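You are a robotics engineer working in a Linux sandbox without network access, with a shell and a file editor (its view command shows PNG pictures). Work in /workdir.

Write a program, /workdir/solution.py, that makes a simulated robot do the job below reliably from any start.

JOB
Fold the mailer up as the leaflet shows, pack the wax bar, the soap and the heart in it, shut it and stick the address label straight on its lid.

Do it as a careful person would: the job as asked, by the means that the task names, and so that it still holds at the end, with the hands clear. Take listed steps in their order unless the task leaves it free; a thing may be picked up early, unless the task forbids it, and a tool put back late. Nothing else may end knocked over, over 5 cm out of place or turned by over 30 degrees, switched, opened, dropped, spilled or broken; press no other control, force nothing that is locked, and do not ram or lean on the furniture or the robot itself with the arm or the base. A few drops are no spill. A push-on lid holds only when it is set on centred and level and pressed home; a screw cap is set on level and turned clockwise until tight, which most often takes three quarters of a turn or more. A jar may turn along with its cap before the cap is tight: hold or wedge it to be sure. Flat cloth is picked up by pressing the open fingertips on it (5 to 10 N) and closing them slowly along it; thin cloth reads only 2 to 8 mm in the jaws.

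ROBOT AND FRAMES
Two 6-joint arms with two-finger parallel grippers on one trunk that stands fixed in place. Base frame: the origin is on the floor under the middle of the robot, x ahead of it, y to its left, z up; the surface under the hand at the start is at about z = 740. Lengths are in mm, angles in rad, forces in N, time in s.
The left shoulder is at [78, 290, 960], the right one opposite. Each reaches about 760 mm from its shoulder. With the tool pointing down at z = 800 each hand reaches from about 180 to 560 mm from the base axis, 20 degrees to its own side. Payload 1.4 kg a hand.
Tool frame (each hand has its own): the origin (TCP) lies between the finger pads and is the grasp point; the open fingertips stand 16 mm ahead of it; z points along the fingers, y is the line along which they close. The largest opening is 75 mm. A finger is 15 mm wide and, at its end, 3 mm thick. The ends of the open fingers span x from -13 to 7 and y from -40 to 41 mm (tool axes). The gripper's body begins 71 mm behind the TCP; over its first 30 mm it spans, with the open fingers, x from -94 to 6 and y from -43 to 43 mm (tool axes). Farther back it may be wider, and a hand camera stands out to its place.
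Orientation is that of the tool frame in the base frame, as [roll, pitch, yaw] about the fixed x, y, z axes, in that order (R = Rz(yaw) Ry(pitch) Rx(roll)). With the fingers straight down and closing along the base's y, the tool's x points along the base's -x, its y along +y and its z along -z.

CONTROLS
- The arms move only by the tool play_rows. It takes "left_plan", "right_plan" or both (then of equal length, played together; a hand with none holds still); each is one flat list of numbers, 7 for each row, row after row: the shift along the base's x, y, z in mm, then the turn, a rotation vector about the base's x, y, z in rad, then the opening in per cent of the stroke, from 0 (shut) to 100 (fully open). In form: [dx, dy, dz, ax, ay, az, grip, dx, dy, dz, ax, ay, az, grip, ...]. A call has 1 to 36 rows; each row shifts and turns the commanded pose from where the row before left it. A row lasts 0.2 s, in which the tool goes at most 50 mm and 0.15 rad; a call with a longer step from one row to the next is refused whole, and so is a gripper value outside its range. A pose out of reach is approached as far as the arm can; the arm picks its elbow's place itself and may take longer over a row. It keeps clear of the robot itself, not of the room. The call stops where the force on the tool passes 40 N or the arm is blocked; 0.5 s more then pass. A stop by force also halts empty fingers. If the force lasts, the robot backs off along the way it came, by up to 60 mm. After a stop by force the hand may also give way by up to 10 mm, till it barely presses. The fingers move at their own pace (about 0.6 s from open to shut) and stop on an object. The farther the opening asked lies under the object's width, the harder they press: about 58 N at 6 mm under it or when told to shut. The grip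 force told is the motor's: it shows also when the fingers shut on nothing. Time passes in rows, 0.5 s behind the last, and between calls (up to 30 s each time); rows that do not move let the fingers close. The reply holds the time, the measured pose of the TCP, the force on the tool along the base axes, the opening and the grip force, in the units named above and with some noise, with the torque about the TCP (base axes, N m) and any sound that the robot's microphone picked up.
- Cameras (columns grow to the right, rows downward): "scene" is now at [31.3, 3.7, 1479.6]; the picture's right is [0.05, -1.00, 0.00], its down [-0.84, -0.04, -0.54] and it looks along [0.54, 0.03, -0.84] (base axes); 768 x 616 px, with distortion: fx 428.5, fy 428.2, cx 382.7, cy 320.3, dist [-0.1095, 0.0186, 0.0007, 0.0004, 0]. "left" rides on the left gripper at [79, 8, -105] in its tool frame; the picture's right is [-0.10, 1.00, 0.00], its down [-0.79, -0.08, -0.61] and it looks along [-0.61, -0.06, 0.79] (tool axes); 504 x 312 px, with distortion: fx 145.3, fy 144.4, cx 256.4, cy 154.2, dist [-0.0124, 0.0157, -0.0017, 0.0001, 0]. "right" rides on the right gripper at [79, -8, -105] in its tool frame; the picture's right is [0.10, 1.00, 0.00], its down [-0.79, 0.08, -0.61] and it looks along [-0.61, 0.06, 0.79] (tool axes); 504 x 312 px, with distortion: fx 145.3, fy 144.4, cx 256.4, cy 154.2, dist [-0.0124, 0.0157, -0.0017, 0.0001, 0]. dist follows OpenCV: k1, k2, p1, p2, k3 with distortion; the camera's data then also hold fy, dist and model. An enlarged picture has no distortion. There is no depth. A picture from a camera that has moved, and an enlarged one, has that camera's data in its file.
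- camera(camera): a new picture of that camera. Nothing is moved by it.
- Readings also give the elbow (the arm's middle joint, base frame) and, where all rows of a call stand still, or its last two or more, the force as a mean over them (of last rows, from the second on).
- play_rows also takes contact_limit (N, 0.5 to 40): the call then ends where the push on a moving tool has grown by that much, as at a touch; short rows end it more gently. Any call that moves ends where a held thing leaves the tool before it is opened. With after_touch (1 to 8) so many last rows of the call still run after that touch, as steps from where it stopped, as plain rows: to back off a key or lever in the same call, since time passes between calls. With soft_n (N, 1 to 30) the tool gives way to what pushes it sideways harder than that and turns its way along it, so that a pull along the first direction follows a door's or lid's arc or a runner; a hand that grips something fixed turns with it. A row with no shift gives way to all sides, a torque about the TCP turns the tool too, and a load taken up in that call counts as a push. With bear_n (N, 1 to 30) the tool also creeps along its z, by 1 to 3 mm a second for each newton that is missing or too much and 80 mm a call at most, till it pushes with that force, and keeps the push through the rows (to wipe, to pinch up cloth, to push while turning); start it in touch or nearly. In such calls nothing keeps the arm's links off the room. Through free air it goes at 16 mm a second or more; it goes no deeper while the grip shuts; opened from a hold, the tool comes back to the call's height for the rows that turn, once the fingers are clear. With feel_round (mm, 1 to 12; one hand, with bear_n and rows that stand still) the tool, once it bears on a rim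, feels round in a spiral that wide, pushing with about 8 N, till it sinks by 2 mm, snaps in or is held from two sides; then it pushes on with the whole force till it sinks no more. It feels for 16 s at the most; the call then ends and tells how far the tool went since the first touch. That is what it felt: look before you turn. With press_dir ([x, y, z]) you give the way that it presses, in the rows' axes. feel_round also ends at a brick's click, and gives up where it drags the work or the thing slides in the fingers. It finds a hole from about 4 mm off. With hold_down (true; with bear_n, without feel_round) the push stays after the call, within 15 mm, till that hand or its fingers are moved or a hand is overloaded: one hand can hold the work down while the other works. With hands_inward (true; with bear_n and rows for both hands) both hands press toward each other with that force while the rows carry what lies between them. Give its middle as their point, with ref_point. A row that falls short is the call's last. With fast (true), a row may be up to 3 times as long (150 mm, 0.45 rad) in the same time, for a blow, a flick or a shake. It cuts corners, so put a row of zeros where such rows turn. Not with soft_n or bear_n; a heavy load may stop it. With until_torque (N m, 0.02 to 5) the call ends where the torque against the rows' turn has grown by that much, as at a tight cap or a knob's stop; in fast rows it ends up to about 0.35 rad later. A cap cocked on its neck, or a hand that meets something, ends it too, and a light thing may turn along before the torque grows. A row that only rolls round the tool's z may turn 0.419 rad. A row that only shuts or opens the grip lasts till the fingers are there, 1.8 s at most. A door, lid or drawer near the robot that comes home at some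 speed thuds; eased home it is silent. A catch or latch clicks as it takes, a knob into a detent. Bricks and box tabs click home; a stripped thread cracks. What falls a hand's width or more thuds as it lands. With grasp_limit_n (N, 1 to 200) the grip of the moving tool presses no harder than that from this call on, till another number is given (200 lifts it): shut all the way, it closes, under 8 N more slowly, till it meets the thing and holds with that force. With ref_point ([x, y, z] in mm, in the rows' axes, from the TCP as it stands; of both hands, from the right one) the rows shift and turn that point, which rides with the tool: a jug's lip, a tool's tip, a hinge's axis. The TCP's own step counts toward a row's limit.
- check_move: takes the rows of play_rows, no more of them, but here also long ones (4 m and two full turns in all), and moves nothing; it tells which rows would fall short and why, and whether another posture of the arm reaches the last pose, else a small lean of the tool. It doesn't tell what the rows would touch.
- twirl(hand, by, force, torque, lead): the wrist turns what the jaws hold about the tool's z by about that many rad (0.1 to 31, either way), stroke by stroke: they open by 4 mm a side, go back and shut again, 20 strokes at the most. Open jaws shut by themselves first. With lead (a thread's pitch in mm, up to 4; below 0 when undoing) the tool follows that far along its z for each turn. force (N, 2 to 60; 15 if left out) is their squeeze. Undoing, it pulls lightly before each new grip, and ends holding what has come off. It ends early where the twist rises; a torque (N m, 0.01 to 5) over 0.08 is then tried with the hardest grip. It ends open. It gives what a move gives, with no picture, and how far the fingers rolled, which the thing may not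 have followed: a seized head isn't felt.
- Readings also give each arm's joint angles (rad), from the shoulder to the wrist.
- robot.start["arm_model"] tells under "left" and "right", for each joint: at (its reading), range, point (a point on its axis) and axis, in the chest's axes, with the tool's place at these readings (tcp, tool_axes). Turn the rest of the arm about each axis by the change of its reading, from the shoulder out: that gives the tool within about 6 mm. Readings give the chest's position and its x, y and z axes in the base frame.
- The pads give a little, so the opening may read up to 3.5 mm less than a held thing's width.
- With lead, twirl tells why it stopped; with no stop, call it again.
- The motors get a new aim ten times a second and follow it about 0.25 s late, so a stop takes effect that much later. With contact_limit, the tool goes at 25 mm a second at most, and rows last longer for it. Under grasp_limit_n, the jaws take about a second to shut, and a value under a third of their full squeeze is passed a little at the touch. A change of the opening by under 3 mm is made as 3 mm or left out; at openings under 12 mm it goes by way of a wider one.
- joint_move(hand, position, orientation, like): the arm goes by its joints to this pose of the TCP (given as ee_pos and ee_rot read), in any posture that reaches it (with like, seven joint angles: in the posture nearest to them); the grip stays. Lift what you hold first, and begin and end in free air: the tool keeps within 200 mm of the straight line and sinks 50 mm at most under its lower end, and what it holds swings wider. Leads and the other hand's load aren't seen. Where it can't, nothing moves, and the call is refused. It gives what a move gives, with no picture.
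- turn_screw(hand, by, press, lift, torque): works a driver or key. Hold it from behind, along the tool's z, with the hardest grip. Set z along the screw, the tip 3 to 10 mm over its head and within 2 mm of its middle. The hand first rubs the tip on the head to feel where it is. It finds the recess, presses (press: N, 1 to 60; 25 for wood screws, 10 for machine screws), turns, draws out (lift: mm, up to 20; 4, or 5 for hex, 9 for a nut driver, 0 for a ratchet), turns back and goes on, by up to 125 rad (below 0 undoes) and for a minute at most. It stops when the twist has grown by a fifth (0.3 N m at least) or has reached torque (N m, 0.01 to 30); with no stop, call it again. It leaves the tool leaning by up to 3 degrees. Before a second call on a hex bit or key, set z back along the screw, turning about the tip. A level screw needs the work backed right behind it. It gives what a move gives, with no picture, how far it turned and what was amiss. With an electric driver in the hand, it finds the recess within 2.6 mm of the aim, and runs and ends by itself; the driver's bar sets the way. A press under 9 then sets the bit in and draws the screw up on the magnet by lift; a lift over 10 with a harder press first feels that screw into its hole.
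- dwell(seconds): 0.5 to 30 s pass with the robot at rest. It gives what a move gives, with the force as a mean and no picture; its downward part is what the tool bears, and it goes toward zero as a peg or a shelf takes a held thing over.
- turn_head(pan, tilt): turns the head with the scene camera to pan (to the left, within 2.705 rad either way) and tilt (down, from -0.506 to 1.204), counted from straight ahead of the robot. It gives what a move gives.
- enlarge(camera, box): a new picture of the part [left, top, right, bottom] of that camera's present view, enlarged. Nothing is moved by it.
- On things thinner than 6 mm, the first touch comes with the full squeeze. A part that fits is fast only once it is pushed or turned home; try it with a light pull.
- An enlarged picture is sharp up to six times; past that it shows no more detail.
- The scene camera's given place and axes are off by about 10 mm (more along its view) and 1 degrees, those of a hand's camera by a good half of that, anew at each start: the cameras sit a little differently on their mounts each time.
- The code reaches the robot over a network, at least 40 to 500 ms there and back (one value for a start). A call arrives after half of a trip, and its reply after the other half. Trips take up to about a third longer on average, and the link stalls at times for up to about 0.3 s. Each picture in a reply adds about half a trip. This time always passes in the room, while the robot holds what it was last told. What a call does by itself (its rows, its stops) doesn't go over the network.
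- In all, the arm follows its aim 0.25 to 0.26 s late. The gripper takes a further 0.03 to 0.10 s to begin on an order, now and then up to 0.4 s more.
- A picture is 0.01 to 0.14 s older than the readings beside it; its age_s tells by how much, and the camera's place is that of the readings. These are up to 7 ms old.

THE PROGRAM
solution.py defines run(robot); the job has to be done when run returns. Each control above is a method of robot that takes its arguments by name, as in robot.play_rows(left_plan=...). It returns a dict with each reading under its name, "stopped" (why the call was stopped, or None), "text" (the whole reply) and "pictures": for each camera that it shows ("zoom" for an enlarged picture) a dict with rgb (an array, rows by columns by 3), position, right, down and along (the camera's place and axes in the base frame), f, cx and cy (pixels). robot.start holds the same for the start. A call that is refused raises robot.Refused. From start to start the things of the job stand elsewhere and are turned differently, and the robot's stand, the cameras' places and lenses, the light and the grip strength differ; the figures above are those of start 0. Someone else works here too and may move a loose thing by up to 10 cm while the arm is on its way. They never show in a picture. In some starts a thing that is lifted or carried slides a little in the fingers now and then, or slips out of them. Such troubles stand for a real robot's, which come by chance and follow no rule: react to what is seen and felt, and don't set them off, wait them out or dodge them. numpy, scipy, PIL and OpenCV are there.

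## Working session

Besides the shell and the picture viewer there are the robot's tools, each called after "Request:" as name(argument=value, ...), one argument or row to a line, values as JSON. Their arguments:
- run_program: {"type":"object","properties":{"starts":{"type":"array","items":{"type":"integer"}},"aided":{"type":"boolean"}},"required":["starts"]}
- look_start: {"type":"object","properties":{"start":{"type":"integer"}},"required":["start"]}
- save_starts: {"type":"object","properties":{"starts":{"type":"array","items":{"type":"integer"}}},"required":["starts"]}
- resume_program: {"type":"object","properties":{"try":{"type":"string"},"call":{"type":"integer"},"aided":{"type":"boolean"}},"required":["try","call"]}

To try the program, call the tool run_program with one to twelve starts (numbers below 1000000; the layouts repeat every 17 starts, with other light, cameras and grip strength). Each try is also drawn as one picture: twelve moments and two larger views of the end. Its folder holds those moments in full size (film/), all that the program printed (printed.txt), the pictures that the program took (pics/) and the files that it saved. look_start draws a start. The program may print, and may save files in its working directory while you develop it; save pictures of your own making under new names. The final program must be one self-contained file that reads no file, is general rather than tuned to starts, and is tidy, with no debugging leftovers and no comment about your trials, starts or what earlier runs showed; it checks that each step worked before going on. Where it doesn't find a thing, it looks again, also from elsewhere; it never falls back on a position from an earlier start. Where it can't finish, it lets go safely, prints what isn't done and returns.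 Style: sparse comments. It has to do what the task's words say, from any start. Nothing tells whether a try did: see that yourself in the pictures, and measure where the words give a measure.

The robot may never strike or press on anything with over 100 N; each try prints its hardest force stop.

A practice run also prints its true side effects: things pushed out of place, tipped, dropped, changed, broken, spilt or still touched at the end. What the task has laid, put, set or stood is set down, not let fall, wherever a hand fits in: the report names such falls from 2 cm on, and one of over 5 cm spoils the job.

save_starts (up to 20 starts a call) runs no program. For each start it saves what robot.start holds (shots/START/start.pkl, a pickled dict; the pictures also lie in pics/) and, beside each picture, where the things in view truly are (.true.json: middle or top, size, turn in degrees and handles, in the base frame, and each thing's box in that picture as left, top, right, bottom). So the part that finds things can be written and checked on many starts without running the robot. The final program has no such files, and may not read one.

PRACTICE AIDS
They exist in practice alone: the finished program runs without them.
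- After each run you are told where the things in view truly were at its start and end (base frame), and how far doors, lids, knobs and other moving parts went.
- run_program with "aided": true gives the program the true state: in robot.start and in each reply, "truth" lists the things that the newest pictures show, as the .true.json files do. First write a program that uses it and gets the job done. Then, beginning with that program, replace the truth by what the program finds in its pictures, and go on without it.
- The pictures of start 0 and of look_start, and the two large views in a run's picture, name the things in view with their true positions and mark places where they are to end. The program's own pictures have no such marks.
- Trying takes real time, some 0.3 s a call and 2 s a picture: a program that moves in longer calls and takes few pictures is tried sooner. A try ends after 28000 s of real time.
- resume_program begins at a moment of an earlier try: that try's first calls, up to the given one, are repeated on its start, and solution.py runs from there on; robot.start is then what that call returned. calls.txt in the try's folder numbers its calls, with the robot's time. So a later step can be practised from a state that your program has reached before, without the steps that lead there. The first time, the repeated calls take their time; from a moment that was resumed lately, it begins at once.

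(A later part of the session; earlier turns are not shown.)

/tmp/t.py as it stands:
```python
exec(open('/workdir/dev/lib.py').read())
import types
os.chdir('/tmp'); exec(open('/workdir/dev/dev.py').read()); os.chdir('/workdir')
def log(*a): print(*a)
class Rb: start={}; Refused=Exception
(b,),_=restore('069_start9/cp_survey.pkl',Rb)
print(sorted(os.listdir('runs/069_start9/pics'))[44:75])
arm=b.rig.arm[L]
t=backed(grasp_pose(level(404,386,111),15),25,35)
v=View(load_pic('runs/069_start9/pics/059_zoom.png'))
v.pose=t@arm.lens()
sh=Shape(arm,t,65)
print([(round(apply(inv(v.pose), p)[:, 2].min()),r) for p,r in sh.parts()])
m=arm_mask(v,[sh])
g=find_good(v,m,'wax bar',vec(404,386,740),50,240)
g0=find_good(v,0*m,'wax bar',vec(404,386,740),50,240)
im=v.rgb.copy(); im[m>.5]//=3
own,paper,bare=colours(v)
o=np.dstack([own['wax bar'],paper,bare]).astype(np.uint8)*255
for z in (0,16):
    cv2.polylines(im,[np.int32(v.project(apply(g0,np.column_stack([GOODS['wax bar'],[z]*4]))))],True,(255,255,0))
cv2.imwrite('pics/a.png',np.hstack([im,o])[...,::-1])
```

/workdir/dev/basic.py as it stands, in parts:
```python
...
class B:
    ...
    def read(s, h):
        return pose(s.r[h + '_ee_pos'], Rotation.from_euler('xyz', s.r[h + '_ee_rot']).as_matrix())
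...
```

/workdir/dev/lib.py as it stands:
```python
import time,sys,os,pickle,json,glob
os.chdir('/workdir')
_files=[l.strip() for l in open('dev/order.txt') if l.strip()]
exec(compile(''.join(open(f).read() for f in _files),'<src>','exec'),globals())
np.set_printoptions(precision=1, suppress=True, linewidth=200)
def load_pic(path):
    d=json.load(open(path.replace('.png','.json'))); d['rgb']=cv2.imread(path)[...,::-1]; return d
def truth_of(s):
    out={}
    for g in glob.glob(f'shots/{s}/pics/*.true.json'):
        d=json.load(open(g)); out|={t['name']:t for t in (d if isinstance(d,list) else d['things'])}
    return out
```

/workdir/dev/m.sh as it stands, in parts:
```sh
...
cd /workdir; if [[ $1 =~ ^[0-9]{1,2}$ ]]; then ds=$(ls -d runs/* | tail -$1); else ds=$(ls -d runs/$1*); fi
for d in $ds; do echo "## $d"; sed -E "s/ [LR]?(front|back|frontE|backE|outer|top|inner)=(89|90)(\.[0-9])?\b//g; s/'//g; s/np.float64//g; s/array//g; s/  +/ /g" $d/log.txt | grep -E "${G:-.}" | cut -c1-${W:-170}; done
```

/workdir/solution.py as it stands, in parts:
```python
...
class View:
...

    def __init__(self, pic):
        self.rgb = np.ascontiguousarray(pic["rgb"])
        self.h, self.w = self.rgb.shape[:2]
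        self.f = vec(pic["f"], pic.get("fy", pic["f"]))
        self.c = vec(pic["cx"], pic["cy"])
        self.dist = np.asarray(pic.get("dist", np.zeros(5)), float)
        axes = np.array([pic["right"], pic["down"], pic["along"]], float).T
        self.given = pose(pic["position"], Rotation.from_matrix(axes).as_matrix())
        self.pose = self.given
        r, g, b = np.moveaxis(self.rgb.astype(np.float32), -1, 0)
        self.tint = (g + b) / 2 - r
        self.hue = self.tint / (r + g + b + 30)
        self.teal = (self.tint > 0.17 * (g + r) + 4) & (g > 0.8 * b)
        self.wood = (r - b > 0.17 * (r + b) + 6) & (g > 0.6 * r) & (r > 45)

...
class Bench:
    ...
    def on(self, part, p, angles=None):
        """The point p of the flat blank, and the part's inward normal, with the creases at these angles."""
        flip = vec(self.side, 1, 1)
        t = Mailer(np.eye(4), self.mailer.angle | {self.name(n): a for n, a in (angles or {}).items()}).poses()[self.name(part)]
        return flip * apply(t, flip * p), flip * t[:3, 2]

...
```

Request:
resume_program(
  try="085_start77",
  call=470,
  aided=true,
)

```text
start 77: the program ran to its end; ended at 1334 s after 91 calls; force stops 0; side effects: none; picture: runs/087_start77/film.png
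truly, at the start (base frame, mm): mailer middle [396.0, -48.0, 741.0], turned -78.0 degrees; wax bar middle [411.0, 388.0, 748.0], turned -70.0 degrees; mailer inside top [400.0, -48.0, 743.0], turned -78.0 degrees; soap middle [561.0, 380.0, 748.0], turned -51.0 degrees; heart middle [442.0, 232.0, 748.0], turned -10.0 degrees; address label middle [577.0, -362.0, 815.0], turned -81.0 degrees; mailer front wall middle [307.0, -67.0, 741.0], turned to 0.0 degrees (shut 90.0, open 0.0); mailer right front ear middle [334.0, -186.0, 741.0], turned to -0.0 degrees (shut 90.0, open 0.0); mailer right outer wall middle [423.0, -176.0, 741.0], turned to -0.0 degrees (shut 90.0, open 0.0); mailer right wall top middle [430.0, -210.0, 741.0], turned to 0.0 degrees (shut 90.0, open 0.0); mailer left front ear middle [283.0, 51.0, 741.0], turned to -0.0 degrees (shut 90.0, open 0.0); mailer right inner wall middle [438.0, -243.0, 741.0], turned to 0.0 degrees (shut 90.0, open 0.0); mailer left inner wall middle [354.0, 146.0, 741.0], turned to 0.0 degrees (shut 90.0, open 0.0); mailer back wall middle [484.0, -29.0, 741.0], turned to -0.0 degrees (shut 90.0, open 0.0); mailer right back ear middle [508.0, -148.0, 741.0], turned to 0.0 degrees (shut 90.0, open 0.0); mailer left outer wall middle [368.0, 79.0, 741.0], turned to -0.0 degrees (shut 90.0, open 0.0)
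truly, at the end (base frame, mm): mailer middle [429.0, 44.0, 741.0], turned -60.0 degrees; mailer inside top [432.0, 46.0, 743.0], turned -60.0 degrees; heart middle [435.0, 44.0, 751.0], turned -65.0 degrees; address label middle [577.0, -362.0, 815.0], turned -81.0 degrees; mailer left wall top middle [381.0, 126.0, 804.0], turned to 91.2 degrees (shut 90.0, open 0.0); mailer left outer wall middle [380.0, 129.0, 773.0], turned to 89.6 degrees (shut 90.0, open 0.0); mailer left inner wall middle [383.0, 123.0, 773.0], turned to 88.2 degrees (shut 90.0, open 0.0); mailer left lid wing middle [386.0, 120.0, 779.0], turned to 89.0 degrees (shut 90.0, open 0.0); mailer left front ear middle [353.0, 110.0, 772.0], turned to 89.5 degrees (shut 90.0, open 0.0); label feeder middle [617.0, -355.0, 777.0], turned -81.0 degrees
truly, parts that move: mailer front wall turns from 90 (shut) to 0 (open) degrees: 0 at the start, 0 to 90.1 on the way, 89.3 at the end; mailer right front ear turns from 90 (shut) to 0 (open) degrees: -0 at the start, -0 to -0 on the way, -0 at the end; mailer right outer wall turns from 90 (shut) to 0 (open) degrees: -0 at the start, -0 to 89.6 on the way, 89.6 at the end; mailer right wall top turns from 90 (shut) to 0 (open) degrees: 0 at the start, 0 to 92.2 on the way, 92.2 at the end; mailer left front ear turns from 90 (shut) to 0 (open) degrees: -0 at the start, -0 to 89.5 on the way, 89.5 at the end; mailer right inner wall turns from 90 (shut) to 0 (open) degrees: 0 at the start, 0 to 87.1 on the way, 87.1 at the end; mailer left inner wall turns from 90 (shut) to 0 (open) degrees: 0 at the start, 0 to 88.2 on the way, 88.2 at the end; mailer back wall turns from 90 (shut) to 0 (open) degrees: -0 at the start, -0 to 91.2 on the way, 91.1 at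 the end
```

```bash
cd /workdir; sed -E "s/np.float64//g; s/array//g; s/'//g; s/  +/ /g" runs/087_start77/log.txt | grep -v -E "^look" | cut -c1-170 | head -60; cat src/label.py
```

```text
resync left 0.0 0.64
resync right 0.14 0.1
==== 10 packing the goods
packed {wax bar: (525, -50, 44), soap: (392, 54, 22)}
good heart 0.76 (([368., 341.]), 96)
good heart 1.74 (([369.5, 332. ]), -48)
packed {wax bar: (527, -50, 44), soap: (396, 55, 22)}
good heart 0.77 (([368., 341.]), 96)
good heart 1.75 (([368., 332.]), -51)
tip over 2
sweep [324.1 327. 767. ] [384.7 362. 767. ] -20
[([409.0, 366.0, 748.0], 171.0)]
packed {wax bar: (524, -50, 44), soap: (390, 54, 22)}
good heart 1.21 (([401., 365.]), -6)
good heart 1.63 (([401. , 366.5]), -6)
 STOP 442 stopped in row 4 (left hand): the held thing left the tool; the commanded pose is now the measured one
pick failed 40.6
tip over 3
sweep [392.1 320. 767. ] [392.1 390. 767. ] -10
[([415.0, 372.0, 748.0], -172.0)]
packed {wax bar: (525, -50, 44), soap: (397, 54, 22)}
good heart 1.26 (([407., 371.]), 9)
good heart 1.74 (([407. , 360.5]), 12)
go left 1 0.0
462 heart L[-0.2 9.1 13.3] e[-0.8 -1.2 -1.9] f[-0.6 -0.4 0.9] g56.0 R[ 336. -397.6 216.3] e[-0.1 -0. 0. ] f[ 0.1 -0. -0. ] g0.0
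packed {wax bar: (514, -54, 44), soap: (399, 56, 22), heart: (382, 2, 22)}
471 top L[-44. -1.1 22.7] e[-0.9 -0.4 1.1] f[ 0.1 0.3 -4.5] g0.0
472 drawn L[-43.8 4.9 22.7] e[-0.8 -2.4 1. ] f[ 0.1 1.4 -4.9] g0.0
473 drawn L[-43.9 4.9 22.5] e[-0.9 -2.4 0.8] f[ 0.3 2.3 -5. ] g0.0
474 drawn L[-42.5 10.5 23. ] e[0.5 3.2 1.4] f[-0.1 1.8 -3.9] g0.0
packed {wax bar: (628, -53, 54), soap: (406, 57, 22), heart: (377, 2, 22)}
483 top L[44.4 7.1 22.8] e[-1. -0.1 1.2] f[-0. 0.1 -4.4] g0.0
484 drawn L[44.4 9. 24. ] e[7. 1.7 2.3] f[-1.9 -0.8 -3.4] g0.0
485 drawn L[41.6 9.3 23.8] e[4.2 2. 2.1] f[-2.2 -0.5 -3.7] g0.0
486 drawn L[41.1 9.2 23.2] e[3.7 2. 1.5] f[-2.9 -0.6 -3.6] g0.0
487 drawn L[36.9 10.1 23. ] e[-0.5 2.8 1.4] f[-3. -0.7 -4. ] g0.0
packed {wax bar: (623, -53, 54), soap: (412, 50, 24), heart: (386, 3, 22)}
CHECKPOINT 10 call 492 t 1291.4 cpu 7
==== 11 shutting the lid
495 pushed L[-11.6 34.3 158. ] e[-1.6 -7.4 -2.3] f[-0.9 1.4 -3.6] g58.6
496 wedged L[-11. 27. 155.7] e[ -1. -10.2 0.7] f[-0.3 1.7 -3.8] g38.0
497 led L[-11.8 -33.6 79. ] e[-1.8 -1.7 -4. ] f[ 0.2 1. -2.2] g38.3
498 swung L[-10.3 -40.8 81.2] e[-2. -3.9 -4.8] f[-0.6 -0.7 -1. ] g41.5
499 down L[-12.7 -50. 51.1] e[-5.2 1.6 -2.5] f[-0.3 -0.7 -3. ] g62.1
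500 f L[-12.4 -48.3 51. ] e[-4.9 3.3 -2.6] f[-0.4 -1.5 -6.8] g62.3
501 f L[-12.8 -48.1 50.8] e[-5.3 3.5 -2.8] f[ -0.5 -1.6 -12.8] g62.6
503 off L[-19.5 -55.9 124. ] e[ 0.1 0.8 -3.6] f[-1.3 -1.1 2.1] g62.1
go left 8 0.0
lid 86.16
CHECKPOINT 11 call 507 t 1333.7 cpu 9


LABEL = flat_outline(vec((32, -42), (32, 42)))
FEEDER_TOP = 816.5


def whiteness(view, blot):
    return cv2.morphologyEx(view.rgb.min(2), cv2.MORPH_CLOSE, np.ones((blot, blot), np.uint8)).astype(np.float32)


def search_label(view, hidden, middle, reach, yaws):
    """Where on the level of middle a white label stands out most from the ground round it."""
    cell, k = 2.5, 29
    n = int(reach / cell) + k
    grid = middle + cell * np.moveaxis(np.mgrid[-n:n + 1, -n:n + 1, :1], 0, -1)[:, :, 0]
    uv = view.project(grid)
    white = np.log(view.sample(whiteness(view, 3), uv, 90) + 15)
    white[view.sample(hidden, uv) > 0.5] = np.log(90)
    best = (-1e9, None)
    for yaw in yaws:
        inner, outer = (cv2.fillPoly(np.zeros((2 * k + 1,) * 2, np.uint8), [np.int32((p @ turn(Z, yaw)[:2, :2].T / cell + k)[:, ::-1] * 16)], 1, shift=4)
                        for p in (LABEL, LABEL + 12 * np.sign(LABEL)))
        outer[inner > 0] = 0
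        score = cv2.matchTemplate(white.astype(np.float32), np.float32(inner / inner.sum() - outer / outer.sum()), cv2.TM_CCORR)
        i, j = np.unravel_index(score.argmax(), score.shape)
        best = max(best, (score[i, j], pose(grid[i + k, j + k], turn(Z, yaw))), key=lambda b: b[0])
    return best[1]


def fit_label(view, hidden, place, spread, reaches=(14, 8, 4, 2, 2)):
    """Fits the label's pose, free to change by about spread (mm and degrees); gives it with the share of its rim that fits."""
    rim, along = (np.column_stack([p, np.zeros(len(p))]) for p in along_polygon(LABEL, 2.0))
    scale = view.f[0] / np.linalg.norm(place[:3, 3] - view.pose[:3, 3])
    white, x = whiteness(view, int(3 * scale) | 1), np.zeros(6)

    def model(x):
        return place @ nudge(x * spread * np.repeat((1, DEG), 3))

    for reach in scale * vec(*reaches) / 1.5:
        uv = view.project(apply(model(x), rim))
        normal = view.project(apply(model(x), rim + np.cross(along, Z))) - uv
        side = view.project(apply(model(x), rim + along)) - uv
        across = side[:, ::-1] * (1, -1) / (np.linalg.norm(side, axis=1, keepdims=True) + 1e-9)
        normal = across * np.sign((across * normal).sum(1, keepdims=True))
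        s = np.arange(-reach - 2, reach + 2.01, 0.25)
        line = ndimage.gaussian_filter1d(view.sample(white, uv[:, None] + s[None, :, None] * normal[:, None]), 2, axis=1)
        drop = (line[:, :-16] - line[:, 16:]) * np.minimum(line[:, :-16] / np.percentile(line, 85), 1) ** 3
        uv = uv + s[8 + drop.argmax(1), None] * normal
        free = view.inside(uv, 4) & (view.sample(hidden, uv) < 0.5)
        ok = free & (drop.max(1) > 0.2 * np.percentile(line, 85))

        def error(x):
            return np.concatenate([((view.project(apply(model(x), rim)) - uv) * normal).sum(1) * ok, 0.3 * x])

        fit = optimize.least_squares(error, x, loss="cauchy", f_scale=max(reach / 4, 0.7), max_nfev=15)
        x = fit.x
    return model(x), (ok & (np.abs(fit.fun[:-6]) < max(1.2, 0.7 * scale))).sum() / max(free.sum(), 50)


def find_label(b):
    """Finds the label on its feeder, where need be with the right hand's camera."""
    rig, middle = b.rig, vec(450, -420, FEEDER_TOP)
    for y in (None, -330, -450):
        if y:
            b.go(R, Way(hand_pose((400, y, FEEDER_TOP + 170), -10, 0, 180), 75))
        view = rig.hand_view(R) if y else rig.close_up(middle, 300)
        place = search_label(view, arm_mask(view, shapes_now(rig)), middle, 230, range(-180, 0, 4))
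        view = view if y else rig.close_up(place[:3, 3], 110)
        place, share = fit_label(view, arm_mask(view, shapes_now(rig)), place, vec(10, 10, 0, 0, 0, 10))
        log('label', place[:3, 3], yaw_of(place), share)
        if share > 0.6:
            return place
    raise Failed("the label is not to be seen on its feeder")


def label_pinch(slant, roll, pitch=45, depth=14):
    """The hand's pose in the label's frame when it holds the label's near end."""
    return pose((0, depth - 42, 0), turn(X, -pitch) @ frame(turn(Z, slant) @ Y, roll * Z))


def take_label(b):
    """Peels the label off its feeder. Gives its pose in the hand."""
    rig, arm = b.rig, b.rig.arm[R]
    place = find_label(b)

    def merit(choice):
        shapes = [Shape(arm, backed(place @ label_pinch(*choice), back), 34) for back in (0, 50)]
        return min(min(s.room * 100, s.off_trunk(), 25) for s in shapes) - 0.2 * abs(choice[0])

    choice = max(((slant, roll) for slant in range(-30, 11, 5) for roll in (1, -1)), key=merit); log(choice, merit(choice))
    b.go(R, Way(backed(place @ label_pinch(*choice), 45, 10), 34))
    view = rig.hand_view(R, [150, 60, 360, 190]); keep(view.rgb)
    place, share = fit_label(view, arm_mask(view, shapes_now(rig)[1:]), place, vec(10, 10, 3, 0, 0, 5))
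    log('label', place[:3, 3], yaw_of(place), share)
    expect(share > 0.6, "the label is not where it was")
    place[:3, 3] = view.on_level(view.project(place[:3, 3]), FEEDER_TOP)[0]
    pinch = place @ label_pinch(*choice, 45, 14 + 2 * b.tries)
    rig.move({R: [backed(pinch, 25), pinch]}, 6)
    rig.settle(R, pinch[:3, 3])
    low = rig.way[R].t
    rig.move({R: [Way(shifted(low, 12 * s * Z), 34 * (1 - s)) for s in (0.2, 0.4, 0.6, 0.8, 1, 1, 1)]}, grasp_limit_n=GRIP)
    rig.move({R: [shifted(low, 30 * Z), shifted(low, 90 * Z)]}, 6); LS(b, place, 'up', False)
    return inv(label_pinch(*choice, 0, 10))


def label_goal(b):
    return b.mailer.place @ pose((20, 0, 64))


def label_in_hand(rig, held):
    """The label's pose in the hand, with its shift and turn in the fingers as they are seen."""
    view, pinch = rig.close_up((rig.at(R) @ held)[:3, 3], 130), pose((0, -32, 0))
    drooping = rig.at(R) @ held @ pinch @ pose((0, 0, 0), turn(X, -7)) @ inv(pinch)
    seen, share = fit_label(view, arm_mask(view, shapes_now(rig)), drooping, vec(5, 3, 1, 4, 1, 5), (20, 12, 6, 3, 2)); keep(view.rgb)
    change = inv(rig.at(R) @ held) @ seen
    log('in hand', share, change[:3, 3], rotvec(change[:3, :3]) / DEG)
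    expect(share > 0.45, "the label is not in the fingers")
    return held @ pinch @ level(apply(change, pinch[:3, 3])[0], 0, yaw_of(change), 0) @ inv(pinch)


def stick_label(b, held):
    rig = b.rig

    def hanging(up, pitch=34):
        return label_goal(b) @ pose((0, 42, up), turn(X, -pitch)) @ pose((0, -42, 0)) @ inv(held)

    def finger(x, y, up=0.0, force=0.0):
        return Way(label_goal(b) @ hand_pose((x, y, up), -30, 8, 170), 0, -force * Z)

    for _ in range(3):
        b.bring(R, Way(hanging(90, 16), 0), 85)
        if b.unmoved():
            break
    for up in (80, 74):
        rig.move({R: hanging(up, 16)}, 10)
        held = label_in_hand(rig, held)
    goal = label_goal(b)
    rig.move({R: hanging(26)}, 14)
    rig.move({R: [hanging(12), hanging(3)]}, 4)
    rig.move({R: goal @ pose((0, -22, 1), turn(X, -28)) @ pose((0, 22, 0)) @ inv(held)}, 4); LS(b, goal, 'lying', False)
    b.go(L, Way(backed(finger(0, 22).t, 20, 30), 0))
    rig.move({L: [finger(0, 22, 6), finger(0, 22), finger(0, 22, 0, 7)]}, 6)
    end = rig.way[R].t
    rig.move({R: [Way(end @ pose((0, 6 * np.sign(end[2, 1]), 0)), 14)] * 3})
    rig.move({R: [shifted(rig.way[R].t, -back * goal[:3, 1] + up * Z) for back, up in ((25, 0), (50, 30))]}, 4); LS(b, goal, 'off', False)
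    b.park(R)
    rig.move({L: [finger(0, 22), finger(0, 22, 8)]}, 8)
    for x, y in ((0, -10), (0, -34), (-22, -34), (-22, 0), (-22, 34), (0, 34), (22, 34), (22, 0), (22, -34)):
        rig.move({L: [finger(x, y, 8), finger(x, y), finger(x, y, 0, 6), finger(x, y), finger(x, y, 8)]}, 12)
    b.leave(L)
    b.park(L); S(b, 'end', rad=150)


def check_label(b):
    rig = b.rig
    b.look()
    view = rig.close_up(label_goal(b)[:3, 3], 130)
    hidden = arm_mask(view, shapes_now(rig))
    place = search_label(view, hidden, label_goal(b)[:3, 3], 30, yaw_of(b.mailer.place) + np.arange(-20, 21, 4))
    place, share = fit_label(view, hidden, place, vec(10, 10, 0, 0, 0, 10))
    on_lid = inv(b.mailer.place) @ place; log('on lid', share, on_lid[:3, 3], yaw_of(on_lid))
    expect(share > 0.6 and abs(on_lid[0, 3]) < 55 and abs(on_lid[1, 3] - 1.5) < 16, "the label is not all on the lid")
    expect(abs(yaw_of(on_lid)) < 5, "the label is askew")
```

```bash
cd /workdir; cat src/kin.py; sed -n 58,170p src/vis0.py; cat src/blank.py src/calib.py
```

```text
import itertools
import math
import re

import cv2
import numpy as np
from scipy import ndimage, optimize, spatial
from scipy.spatial.transform import Rotation

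L, R = "left", "right"
HANDS = (L, R)
SIDE = {L: 1.0, R: -1.0}
OTHER = {L: R, R: L}
X, Y, Z = np.eye(3)
DOWN = np.diag([-1.0, 1.0, -1.0])


def vec(*a):
    return np.array(a, float)


def unit(v):
    return np.asarray(v, float) / np.linalg.norm(v)


def rot(v):
    return cv2.Rodrigues(np.asarray(v, float))[0]


def rotvec(m):
    return Rotation.from_matrix(m).as_rotvec()


def turn(axis, deg):
    return rot(np.asarray(axis, float) * math.radians(deg))


def pose(p, r=None):
    t = np.eye(4)
    t[:3, 3] = p
    if r is not None:
        t[:3, :3] = r
    return t


def inv(t):
    return pose(-t[:3, :3].T @ t[:3, 3], t[:3, :3].T)


def apply(t, p):
    return np.asarray(p, float) @ t[:3, :3].T + t[:3, 3]


def nudge(v):
    return pose(v[:3], rot(v[3:6]))


def wrap(deg):
    return (deg + 180.0) % 360.0 - 180.0


Q_REF = vec(0, 0, math.pi / 2, math.pi / 2, math.pi / 2, 0)
Q_MIN = vec(-2.583, -1.535, 0.035, -1.535, 0.035, -2.059)
Q_MAX = vec(3.019, 2.059, 3.054, 1.535, 3.106, 2.059)


def chain(hand, q):
    """Tool pose, joint points and joint axes for the six joint angles."""
    s = SIDE[hand]
    y = 300.0 * s
    points = vec((60, y, 919), (80, y, 960), (80, y, 1224), (325, y, 1284), (325, y, 1210), (325, y, 1174.7))
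    axes = vec(-s * Z, Y, Y, Y, s * X, s * Z)
    t = np.eye(4)
    for j in range(6):
        r = rot(axes[j] * (q[j] - Q_REF[j]))
        step = pose(points[j] - r @ points[j], r)
        points[j], axes[j] = apply(t, points[j]), t[:3, :3] @ axes[j]
        t = t @ step
    return t @ pose((281, y, 1043.7), DOWN), points, axes


def solve_arm(hand, t):
    """Joint angles for a tool pose, and the least distance to a joint limit (below 0: out of reach)."""
    s = SIDE[hand]
    w = apply(t, (-44, 0, -166.3)) - vec(60, 300 * s, 960)
    az = math.atan2(w[1], w[0])
    r = rot(-az * Z) @ t[:3, :3]
    side = math.asin(np.clip(r[1, 2], -1, 1))
    pitch = math.atan2(-r[0, 2], -r[2, 2])
    m = (rot(pitch * Y) @ rot(side * X)).T @ r @ DOWN
    roll = math.atan2(m[1, 0], m[0, 0])
    u = math.hypot(w[0], w[1]) - 20 + 74 * math.sin(pitch)
    v = w[2] + 74 * math.cos(pitch)
    a, b, d = 264.0, math.hypot(245, 60), math.hypot(u, v)
    c = (a * a + b * b - d * d) / (2 * a * b)
    inner = math.acos(np.clip(c, -1, 1))
    q2 = math.atan2(u, v) - math.asin(np.clip(b * math.sin(inner) / d, -1, 1))
    q3 = math.pi / 2 + math.pi / 2 + math.atan2(60, 245) - inner
    q4 = math.pi / 2 + pitch - q2 - (q3 - math.pi / 2)
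    q = vec(-s * az, q2, q3, q4, math.pi / 2 + s * side, s * roll)
    room = min((q - Q_MIN).min(), (Q_MAX - q).min(), (a + b - d) / 100)
    return q, room


def yaw_of(t):
    return math.degrees(math.atan2(t[1, 0], t[0, 0]))


def along_polygon(poly, spacing, margin=2.0, closed=True):
    """Points along a polygon's sides with each side's direction."""
    points, tangents = [], []
    for a, b in zip(poly, np.roll(poly, -1, 0) if closed else poly[1:]):
        length = np.linalg.norm(b - a)
        if length > 2 * margin + 1:
            n = max(1, int((length - 2 * margin) / spacing))
            for s in margin + (np.arange(n) + 0.5) * (length - 2 * margin) / n:
                points.append(a + (b - a) * s / length)
                tangents.append((b - a) / length)
    return np.array(points), np.array(tangents)


def flat_outline(half):
    return np.concatenate([half, half[::-1] * (-1, 1)])


def find_flat_blank(views, outline):
    """Coarse pose of the flat blank from its colour, with the share of it that fits."""
    cell = 4.0
    xs, ys = np.meshgrid(np.arange(-120, 1100, cell), np.arange(-800, 800, cell), indexing="ij")
    grid = np.stack([xs, ys, 0 * xs + TABLE + CARD], -1)
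    vote = np.zeros(xs.shape, np.float32)
    for v in views:
        vote += v.sample(v.teal.astype(np.float32) - v.wood, v.project(grid))
    vote = np.clip(vote, -1, 1)
    best, k = (-1e9,), 80
    for yaw in range(0, 360, 3):
        shape = np.zeros((2 * k + 1, 2 * k + 1), np.uint8)
        p = outline @ turn(Z, yaw)[:2, :2].T / cell + k
        cv2.fillPoly(shape, [np.int32(p[:, ::-1] * 16)], 1, shift=4)
        score = cv2.matchTemplate(vote, shape.astype(np.float32), cv2.TM_CCORR) / shape.sum()
        i, j = np.unravel_index(score.argmax(), score.shape)
        best = max(best, (score[i, j], xs[i + k, 0], ys[0, j + k], yaw))
    return level(*best[1:]), best[0]


def find_edges(view, points, outward, reach):
    """Where the card's colour ends near each point, looking outward: pixels, normals and which were found."""
    uv = view.project(points)
    side = view.project(points + np.cross(Z, outward)) - uv
    normal = side[:, ::-1] * (1, -1) / (np.linalg.norm(side, axis=1, keepdims=True) + 1e-9)
    normal *= np.sign(((view.project(points + outward) - uv) * normal).sum(1, keepdims=True))
    s = np.arange(-reach - 3, reach + 3.01, 0.5)
    line = uv[:, None] + s[None, :, None] * normal[:, None]
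    tint = ndimage.gaussian_filter1d(view.sample(view.tint, line), 1.2, axis=1)
    teal, wood = view.sample(view.teal, line), view.sample(view.wood, line)
    drop = tint[:, :-2] - tint[:, 2:]
    k = 6 + (drop[:, 5:-5] * (1 - 0.3 * np.abs(s[6:-6]) / reach)).argmax(1)
    i = np.arange(len(k))
    a, b, c = drop[i, k - 2], drop[i, k - 1], drop[i, k]
    offset = s[k] + 0.5 * np.clip(0.5 * (a - c) / np.minimum(a - 2 * b + c, -1e-6), -1, 1)
    beyond = np.minimum(k[:, None] + np.arange(3, 12), len(s) - 1)
    ok = (teal[i, k - 5] > 0.5) & (wood[i[:, None], beyond].max(1) > 0.5) & (b > 4)
    ok &= view.inside(line[i, k - 6]) & view.inside(line[i, k + 6])
    return uv + offset[:, None] * normal, normal, ok


def outline_points(outline, spacing=5.0):
    p, t = along_polygon(outline, spacing)
    return np.column_stack([p, np.full(len(p), CARD)]), np.column_stack([t[:, 1], -t[:, 0], np.zeros(len(p))])


def locate_camera(view, blank, outline, reaches=(25, 18, 12, 8, 5, 3, 2)):
    """Moves the view's pose until the flat blank's outline fits; gives the edges that were used."""
    points, outward = outline_points(outline)
    points, outward = apply(blank, points), outward @ blank[:3, :3].T
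    start, x = view.pose, np.zeros(6)
    scale = vec(1, 1, 1, 0.01, 0.01, 0.01)
    for reach in reaches:
        uv, normal, ok = find_edges(view, points, outward, reach)
        if ok.sum() < 20:
            view.pose = start
            return None

        def error(x):
            e = ((view.project(points[ok], start @ nudge(x * scale)) - uv[ok]) * normal[ok]).sum(1)
            return np.concatenate([e, x * reach * 0.01])

        fit = optimize.least_squares(error, x, loss="cauchy", f_scale=reach / 5, max_nfev=15)
        x = fit.x
        view.pose = start @ nudge(x * scale)
    good = np.flatnonzero(ok)[np.abs(fit.fun[:-6]) < 1.0]
    return good, uv[good], normal[good], float(np.median(np.abs(fit.fun[:-6])))


def locate_flat(view, blank, outline, reaches=(20, 12, 6, 3, 3)):
    points, outward = outline_points(outline)
    for reach in reaches:
        uv, normal, ok = find_edges(view, apply(blank, points), outward @ blank[:3, :3].T, reach)
        if ok.sum() < 20:
            return None

        def error(x):
            return ((view.project(apply(blank @ level(*x, 0), points[ok])) - uv[ok]) * normal[ok]).sum(1)

        blank = blank @ level(*optimize.least_squares(error, np.zeros(3), loss="cauchy", f_scale=reach / 5, max_nfev=15).x, 0)
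    return blank


# Half of the flat mailer in its own frame: x to its right, y toward the lid, origin in the middle of the floor.
HALF = vec((10, -121.3), (95, -121.3), (95, -119.5), (124, -117.5), (149.5, -104), (149.5, -66), (146.5, -63),
           (96, -63), (96, -59), (105, -60.1), (161.3, -60.1), (161.3, -56), (229, -53), (229, 53), (161.3, 56),
           (161.3, 60.1), (105, 60.1), (96, 59), (96, 63), (146.5, 63), (149.5, 66), (149.5, 104), (124, 117.5),
           (95, 119.5), (95, 122), (88, 124), (97, 126.6), (106.5, 131), (115, 138), (123, 146), (132.2, 158.6),
           (141, 173.8), (141, 211), (87.5, 230), (87.5, 237), (82.5, 237), (82.2, 272), (80.2, 281), (75, 288),
           (68, 292), (59, 293.5))
OUTLINE = flat_outline(HALF)


def fingertip_ray(view):
    """Direction to the end of the shut fingers, a dark blunt cone in an enlarged picture of their own camera."""
    y, x = np.mgrid[-70:71, -50:51] * 870 / view.f[0]
    depth = np.minimum(y, (9.5 + 0.39 * y - np.abs(x)) / 1.07)
    edge = -depth * np.exp(-depth ** 2 / 18) * (y < 60)
    edge = (edge - np.abs(edge) * edge.sum() / np.abs(edge).sum()) * 2 / np.abs(edge).sum()
    contrast = cv2.filter2D(np.log(view.rgb.max(2) + 10.0), -1, edge)
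    v, u = np.unravel_index(contrast.argmax(), contrast.shape)
    return (vec(u, v) - view.c) / view.f if contrast.max() > 0.7 else None


def survey_poses(hand, middle):
    s, out = SIDE[hand], []
    for dx, dy, z, lean_x, lean_y, spin in ((-20, 40, 190, 0, 25, 0), (-90, 110, 130, 40, 0, 30), (-110, 40, 120, 10, 10, -70),
                                            (40, 110, 120, 30, 15, -110), (90, 0, 120, -20, 35, -40), (-20, -90, 120, 15, 20, 10),
                                            (-100, -30, 110, 0, 0, 50), (0, 90, 110, 25, 30, 60), (10, 20, 100, 0, 25, -10)):
        r = turn(X, -lean_x * s) @ turn(Y, -lean_y) @ turn(Z, spin * s) @ DOWN
        out.append(pose(middle + vec(dx, dy * s, z), r))
    return out


def calibrate_arm(rig, hand, blank):
    """Fits the arm's true kinematics to what its camera sees of the flat blank. Tells whether they fit."""
    arm, errors = rig.arm[hand], None
    arm.shots = []
    middle = apply(blank, (0, 50, 0))
    middle[:2] = np.clip(middle[:2], (390, -60), (470, 60))
    for t in survey_poses(hand, middle):
        if arm.joints(t)[1] < 0.03:
            continue
        rig.travel({hand: Way(t, 0)})
        view, q = rig.hand_view(hand), rig.joints(hand)
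        if not arm.shots:
            view.pose = blank @ inv(find_flat_blank([view], OUTLINE)[0]) @ view.pose
        found = locate_camera(view, blank, OUTLINE, (25, 18, 12, 8, 5, 3, 2)[2 * (len(arm.shots) > 2):])
        if found is None or len(found[0]) < 70 or found[3] > 0.22:
            continue
        arm.shots.append((q, arm.load(q), view.pose, len(found[0])))
        if arm.tip_ray is None:
            arm.tip_ray = fingertip_ray(rig.hand_view(hand, [216, 120, 300, 172]))
        errors = arm.fit()
        rig.way[hand] = Way(arm.tip(rig.aim[hand]), 0)
    rig.travel({hand: [shifted(rig.way[hand].t, (0, 0, 80)), PARK[hand]]})
    log('calibrated', hand, errors, arm.tip_ray is not None)
    return len(arm.shots) > 3 and np.median(errors) < 5
```

```bash
cd /workdir && cat > dev/tidy.py <<'EOF'
# src/*.py without the debugging calls -> the final program (argv[1], default solution.py)
import ast,re,sys,os
os.chdir('/workdir')
DEBUG={'Q','S','V','LS','keep','log','show','low_room'}
HEADS={'kin':'Geometry and kinematics','vis0':'Pictures and the flat blank','rig':'Arms and cameras','model':'Models of the mailer and the arms',
       'track':'Finding the folded mailer','calib':'Calibration','slide':'Sliding the flat blank','bench':'Working on the mailer','fold':'Walls and ears',
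       'shut':'Lid','goods':'Goods','label':'Label','main':'The job'}
def debug(n):
    if isinstance(n,ast.Expr) and isinstance(n.value,ast.Call) and isinstance(n.value.func,ast.Name): return n.value.func.id in DEBUG
    return isinstance(n,ast.If) and not n.orelse and (ast.unparse(n.test)=='DEEP' or all(map(debug,n.body)))
def strip(s):
    while True:
        hits=[n for n in ast.walk(ast.parse(s)) if debug(n)]
        if not hits: return s
        n=hits[0]; lines=s.split('\n'); assert n.lineno==n.end_lineno,lines[n.lineno-1]
        l=lines[n.lineno-1]; a,z=l[:n.col_offset],l[n.end_col_offset:]
        l=a.rstrip('; ')+z if a.strip() else a+z.lstrip('; ')
        lines[n.lineno-1:n.lineno]=[l] if l.strip() else []
        s='\n'.join(lines)
out=open('src/head.txt').read()
for f in open('dev/order.txt').read().split():
    s=strip(open(f).read()); name=os.path.basename(f)[:-3]
    if name=='kin':
        imports,s=s.split('\n\nL, R =',1); out+=imports; s='L, R ='+s
    out=out.rstrip('\n')+'\n\n\n'+(f'# ---- {HEADS[name]} ----\n\n' if name in HEADS else '')+s.strip('\n')+'\n'
open(sys.argv[1] if len(sys.argv)>1 else 'solution.py','w').write(out)
tree=ast.parse(out)
words=re.findall(r'\w+',out)
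for n in ast.walk(tree):
    if isinstance(n,(ast.FunctionDef,ast.ClassDef)) and words.count(n.name)<2 and n.name not in('run','__init__'): print('unused',n.name)
    if isinstance(n,ast.FunctionDef):
        loads={m.id for m in ast.walk(n) if isinstance(m,ast.Name) and isinstance(m.ctx,ast.Load)}
        stores={m.id for m in ast.walk(n) if isinstance(m,ast.Name) and isinstance(m.ctx,ast.Store)}|{a.arg for a in n.args.args}
        if stores-loads-{'_','self'}: print('unread in',n.name,stores-loads-{'_','self'})
for n in tree.body:
    if isinstance(n,ast.Assign):
        for m in ast.walk(n):
            if isinstance(m,ast.Name) and isinstance(m.ctx,ast.Store) and words.count(m.id)<2: print('unused',m.id)
import builtins
known={m.id for m in ast.walk(tree) if isinstance(m,ast.Name) and isinstance(m.ctx,ast.Store)}|{n.name for n in ast.walk(tree) if isinstance(n,(ast.FunctionDef,ast.ClassDef,ast.ExceptHandler))}|{a.arg for a in ast.walk(tree) if isinstance(a,ast.arg)}|{a.asname or a.name for a in ast.walk(tree) if isinstance(a,ast.alias)}|set(dir(builtins))
print('undefined',{m.id for m in ast.walk(tree) if isinstance(m,ast.Name)}-known)
L=out.split('\n'); print(len(L),'lines;',sum(len(l)>120 for l in L),'over 120;',sum(len(l)>130 for l in L),'over 130;',sum(len(l)>140 for l in L),'over 140')
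EOF
cat > src/head.txt <<'EOF'
"""Folds the mailer, packs the wax bar, the soap and the heart, shuts the lid and sticks the label on.

The cameras and arms are first calibrated on the flat blank. A hinged model of the mailer, fitted to the
pictures, then places every move and checks every step. Lengths are in mm, forces in N and, unless they
are joint angles, angles in degrees.
"""

EOF
python3 dev/tidy.py /tmp/t.py; python3 -c "import pyflakes" 2>&1; python3 -c "import black" 2>&1; python3 -c "import pycodestyle" 2>&1
python3 - <<'EOF'
# default parameters that no call sets
import ast
t=ast.parse(open('/tmp/t.py').read())
calls={}
for n in ast.walk(t):
    if isinstance(n,ast.Call):
        name=n.func.id if isinstance(n.func,ast.Name) else getattr(n.func,'attr',None)
        calls.setdefault(name,[]).append(n)
for f in ast.walk(t):
    if isinstance(f,ast.FunctionDef) and f.args.defaults and f.name!='__init__':
        args=[a.arg for a in f.args.args if a.arg!='self']
        for a in args[len(args)-len(f.args.defaults):]:
            i=args.index(a); cs=calls.get(f.name,[])
            used=[len(c.args)>i or any(isinstance(x,ast.Starred) for x in c.args) or any(k.arg in(a,None) for k in c.keywords) for c in cs]
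            if not any(used): print('never set',f.name,a)
            elif all(used): print('always set',f.name,a)
EOF
```

```text
unused locate_flat
unread in see_flat {'share'}
undefined set()
2158 lines; 74 over 120; 36 over 130; 13 over 140
Traceback (most recent call last):
  File "<string>", line 1, in <module>
    import pyflakes
ModuleNotFoundError: No module named 'pyflakes'
Traceback (most recent call last):
  File "<string>", line 1, in <module>
    import black
ModuleNotFoundError: No module named 'black'
Traceback (most recent call last):
  File "<string>", line 1, in <module>
    import pycodestyle
ModuleNotFoundError: No module named 'pycodestyle'
never set along_polygon closed
never set outline_points spacing
always set locate_camera reaches
never set locate_flat reaches
always set scan_crease unsure
never set search_mailer reach
never set fit_mailer stay
never set between pivot
never set stroke press
always set side_way force
always set fold_wing most
always set in_mailer up
always set label_pinch pitch
always set label_pinch depth
always set move_to press
always set play holding
never set settle axes
never set distance fingers
always set on angles
never set astride force
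```

```bash
cd /workdir && awk 'length>120 {print FNR": "$0}' /tmp/t.py | cut -c1-200
```

```text
146:         bent = np.stack([x * k + 2 * p1 * x * y + p2 * (r2 + 2 * x * x), y * k + p1 * (r2 + 2 * y * y) + 2 * p2 * x * y], -1)
274:         blank = blank @ level(*optimize.least_squares(error, np.zeros(3), loss="cauchy", f_scale=reach / 5, max_nfev=15).x, 0)
334:         masses = ((1.2, (p[1] + p[2]) / 2), (1.0, (p[2] + p[3]) / 2), (0.45, p[4]), (0.4, p[5]), (0.7, apply(t, (-40, 0, -90))))
447:             n = max(max(np.linalg.norm(b.t[:3, 3] - here[h].t[:3, 3]) / step, np.linalg.norm(b.force - here[h].force) / 3,
452:                 rows.append({h: Way(blend(here[h].t, b.t, s), here[h].gap * (1 - s) + b.gap * s, here[h].force * (1 - s) + b.force * s)
460:             ends = {h: [np.clip(self.arm[h].joints(w[h].t)[0], Q_MIN + 0.02, Q_MAX - 0.02) for w in (here, there)] for h in here}
461:             n = math.ceil(max(np.abs((b - a) / (0.09, 0.1, 0.1, 0.12, 0.12, 0.13)).max() for a, b in ends.values()) + 1e-6)
480:             steps += [(number, {h: (d[h] / n, row[h], blend(last[h], sent[h], (k + 1) / n), aim[h], lead[h]) for h in hands}) for k in range(n)]
483:             plans = {h + "_plan": [float(v) for s in part for v in (*s[h][0], np.clip(s[h][1].gap / 0.75, 0, 100))] for h in hands}
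498:                 return self.play(rows[numbers[min(int(at[1]), len(numbers)) - 1] + 1:] or rows[-1:], len(rows) == 1, **options)
514:             self.ask("joint_move", hand=hand, position=aim[:3, 3].tolist(), orientation=Rotation.from_matrix(aim[:3, :3]).as_euler("xyz").tolist())
589:               "tuck": Panel("lid", (0, 236.9), (0, 1), both([(82.5, 236.9), (82.2, 272), (80.2, 281), (75, 288), (68, 292), (59, 293.5)]))}
591:     wing = vec((87.05, 124), (97, 126.6), (106.5, 131), (115, 138), (123, 146), (132.2, 158.6), (141, 173.8), (141, 211), (87.05, 230))
595:                 ("front ear", "front", 94.8, -91, ear * (1, -1)), ("back ear", "back", 94.8, 91, ear), ("wing", "lid", 87.05, 192, wing),
641: FINGER_CUTS = [brick((6, x), (0, y), (z,)) for x, y, z in ((-5, 2, 0), (-31, 5.5, -25), (-64, 15, -50), (-94, 24, -60), (-94, 24, -72))]
643: BODY = [brick((-94, 6), (-45, 45), (-72, -97)), brick((61, 97), (-26, 26), (-102, -140)), brick((0, 70), (-14, 14), (-105, -135))]
660:         self.links = [(apply(t, (-44, 0, -110)), p[4], 33), (p[5], p[4], 35), (p[4], p[3], 43), (p[3], p[2], 45), (p[2], p[1], 50)]
677:         corners = apply(self.t, np.concatenate([finger, finger * (1, -1, 1), brick((-94, -44, 6), (-45, 0, 45), (-72, -97)), BODY[1]]))
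757:         return np.max([self.tealness(self.uv + (k - 2) * self.normal) * (1 - self.tealness(self.uv + (k + 2) * self.normal))
804:     return mailer.bent(dict.fromkeys(names, float(max(np.arange(angles[0], angles[1] + 1, min(2, 180 / lever)), key=score))))
817:         best = max(best, (score.max(), Mailer(shifted(turned.place, shifts[score.argmax()]), mailer.angle)), key=lambda b: b[0])
826:         return Mailer(start.place @ level(*x[:3], 0), start.angle | {n: start.angle[n] + a for n, a in zip(free, x[3:])})
861:     for dx, dy, z, lean_x, lean_y, spin in ((-20, 40, 190, 0, 25, 0), (-90, 110, 130, 40, 0, 30), (-110, 40, 120, 10, 10, -70),
862:                                             (40, 110, 120, 30, 15, -110), (90, 0, 120, -20, 35, -40), (-20, -90, 120, 15, 20, 10),
863:                                             (-100, -30, 110, 0, 0, 50), (0, 90, 110, 25, 30, 60), (10, 20, 100, 0, 25, -10)):
956:             if all(min(l.room, r.room) > 0.08 and l.apart(r) > 20 and min(l.off_trunk(), r.off_trunk()) > 10 for l, r in zip(*shapes)):
974:     rig.move(paths([ways(0, 8), ways(0), ways(0, down=press)] + [ways(s, 0, press, 0.5 * press) for s in np.linspace(0, 1, 7)]), 16)
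1029:     return np.linalg.norm(mailer.place[:3, 3] - place[:3, 3]) < within and abs(wrap(yaw_of(mailer.place) - yaw_of(place))) < within / 2
1038:     """The mailer as last seen, and the hands' ways told in its coordinates. With side -1, left and right are swapped."""
1059:         t = Mailer(np.eye(4), self.mailer.angle | {self.name(n): a for n, a in (angles or {}).items()}).poses()[self.name(part)]
1068:         """Pushes along the ways, adding force across the tool where the fingertips are pushed aside, and holds the last."""
1084:         """Takes the hand, with a load of that radius, through free air to the way, round the mailer, the other arm and what stands about."""
1093:             stands = np.minimum(np.maximum(balls[:, 1] - balls[:, 3] + 260, low - 80), self.edge + 500 - balls[:, 0] - balls[:, 3])
1103:             path = [start, *np.clip(vias, Q_MIN + (0.1, 0.1, 0.5, 0.1, 0.3, 0.1), Q_MAX - (0.1, 0.1, 0.1, 0.15, 0.3, 0.1)), end] if i else [start, end]
1105:             for q in (a + (b - a) * s for a, b in zip(path, path[1:]) for s in np.linspace(1, 0, int(np.abs(b - a).max() * 10) + 2)[:-1]):
1117:         expect(not self.rig.reply["stopped"] and np.linalg.norm(self.rig.tip(hand) - way.t[:3, 3]) < 25, "an arm was held up on its way")
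1179:         """Slides the mailer, held in the hand, to another place and tilts it there. Gives the hand's pose without the tilt."""
1211:     rig.move({L: [roll(edge, -5, (0, -3, -0.5)), lifted(0.5, 5), lifted(1.5, 20), lifted(2.5, 56), lifted(4, 62, 275, 1)]}, 4)
1225:         expect(any(get_under_lid(b, *how) for how in ((1, 3.5), (2, 5), (0, 4.5))), "the finger doesn't get under the lid")
1226:         arc = ((226, 91, (-32, 72, 185)), (181, 87, (-28, 72, 185)), (135, 87, (-24, 71, 180)), (102, 80, (-15, 57, 180)), (73, 68, (-10, 45, 180)))
1233:     rig.move({L: [at(a) for a in (140, 130, 115, 100, 85)] + [b.way((-30, 120, 50), (-10, 55, 180)), b.way((-30, 200, 120), (-10, 45, 180))]}, 14)
1283:     ears = {"front ear": ((137, -92, -2), {0: (35, -18, -6), 40: (41, -22, -12), 80: (52, -7, -11), 120: (46, 5, -10), 160: (36, 10, -10)}),
1302:     """The inner finger on the side flap, with the outer wall at one angle and the inner wall turned on from it by another."""
1307:     return b.push("inner", {"outer": outer, "top": top, "inner": over - top}, (208, -35, -1.5), (lean, curve(total, {60: 0, 120: -10}), -90), force,
1315:     rig.move({b.holder: shifted(pose(held[:3, 3], turn(b.mailer.place[:3, 1], -6 * b.side) @ held[:3, :3]), 22 * Z)}, 10)
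1320:     b.fold(hand, [side_way(b, a, 10, 1.5) for a in range(10, 91, 16)] + [side_way(b, 90, a, 3) for a in range(25, 101, 15)], 2)
1338:     """Holds the outer wall shut with one finger, rolls the inner wall over with the other and squeezes the two together."""
1353:     before = pose(apply(about(b.mailer.crease(b.name("outer")), b.mailer.angle[b.name("outer")] - 95), first.t[:3, 3]), first.t[:3, :3])
1360:         closing = [astride(22, 13, -9), astride(12, 13.5, -5), astride(0, 14, -1)] + [astride(0, 14, 2)] * 2 + [astride(0, 14)] * 3
1440:         return b.push("wing", {"wing": angle}, (133, 180, -2), (57, curve(angle, {-25: 8, 0: 12, 30: 10, 120: -20, 155: -38}), 0), force)
1453:     """Wedges the corner of lid and tuck between the fingers and leads it down until the tuck is behind the front wall."""
1459:             return [b.on(part, (10, 236.9 + d, 0), {"lid": lid, "tuck": angle})[0] for part, d in (("lid", -26), ("tuck", 42))]
1464:         way = b.way(tips(tuck)[1] + gap / 2 * unit(span), (33, 0, 0), across * normal + along * np.cross(X, normal), gap)
1465:         way.t = pose(way.t[:3, 3], turn(b.mailer.place[:3, 0], math.degrees(math.atan2(span[2], span[1]))) @ way.t[:3, :3])
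1470:     rig.move({hand: [corner(lid, 35, gap=66), corner(lid + 1, 60, 0.5, 1.5, 66), corner(lid + 3, 85, 0, 3, 64), corner(lid + 4, 106, 0, 4, 58)]}, 8)
1476:     """Presses the lid home with the rear finger while the front one swings over the front wall. Tells whether it went down."""
1480:         return b.push("lid", {"lid": lid, "tuck": 100}, (10, 205, 0), (22, -25, 0), force, gap=gap, off=(0, -gap / 2, 0))
1497: HEART = vec(*[(25.5 * math.sin(t) ** 3, 4 + 1.59 * np.dot((13, -5, -2, -1), np.cos(t * np.arange(1, 5)))) for t in np.linspace(0, 2 * math.pi, 32)])
1498: GOODS = {"wax bar": flat_outline(vec((45, -20.5), (45, 20.5))), "soap": flat_outline(vec((34, -23.5), (34, 23.5))), "heart": HEART}
1500: GRASPS = {"wax bar": [(0, 0, 0, 41)], "soap": [(0, 0, 0, 47)], "heart": [(0, 9, 90, 51), (-6.5, 3.3, 46, 45), (6.5, 3.3, -46, 45)]}
1510:     """Masks of each thing's colour, of its paper band and of the bare table, told apart by how they differ from the table."""
1513:     own = {"wax bar": (v > 0.5) & (v + 2 * u > 0.45) & (u < 0.2), "soap": (u < -0.04) & (u > -0.35) & (v < -0.13), "heart": u > 0.4}
1580:     """The ways in which the left hand can take the thing, the best first: its grip in the thing's frame, width, lean and tilt."""
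1597:     """Sweeps the flat of the fingers across above the height of a lying thing, which lays it down if it stands on its edge."""
1667:     spots = [vec(x, min(b.left_edge - 36, 458) - y, TABLE) for x, y in ((560, 0), (565, 92), (470, 0), (370, 0), (270, 0), (635, 48), (232, 92))]
1669:     for way, spot, swing in itertools.product(grasps(b, name, place, others, (-25, -10, 5, 15, 25, 35, 45)), spots, (0, -20, 20, -40, 40, -80, 80)):
1672:         if not in_the_way(name, shifted(goal @ inv(way[0]), -5 * Y)) and min(leeway(b, there), leeway(b, grasp_pose(goal, PACK_LEAN))) > 4:
1715:     return [in_mailer(b, -250, 52, y=50), in_mailer(b, -150, 15, 95), in_mailer(b, x / 2, 15, 95), in_mailer(b, x, 54, 14), in_mailer(b, x, 24)]
1741:     rig.move({L: [Way(in_mailer(b, x + (middle - x) * min(2 * s, 1), -1), gap * s) for s in np.linspace(0.1, 1, 10)] + [Way()] * 3})
1784:         inner, outer = (cv2.fillPoly(np.zeros((2 * k + 1,) * 2, np.uint8), [np.int32((p @ turn(Z, yaw)[:2, :2].T / cell + k)[:, ::-1] * 16)], 1, shift=4)
1787:         score = cv2.matchTemplate(white.astype(np.float32), np.float32(inner / inner.sum() - outer / outer.sum()), cv2.TM_CCORR)
1794:     """Fits the label's pose, free to change by about spread (mm and degrees); gives it with the share of its rim that fits."""
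1809:         line = ndimage.gaussian_filter1d(view.sample(white, uv[:, None] + s[None, :, None] * normal[:, None]), 2, axis=1)
1862:     rig.move({R: [Way(shifted(low, 12 * s * Z), 34 * (1 - s)) for s in (0.2, 0.4, 0.6, 0.8, 1, 1, 1)]}, grasp_limit_n=GRIP)
```

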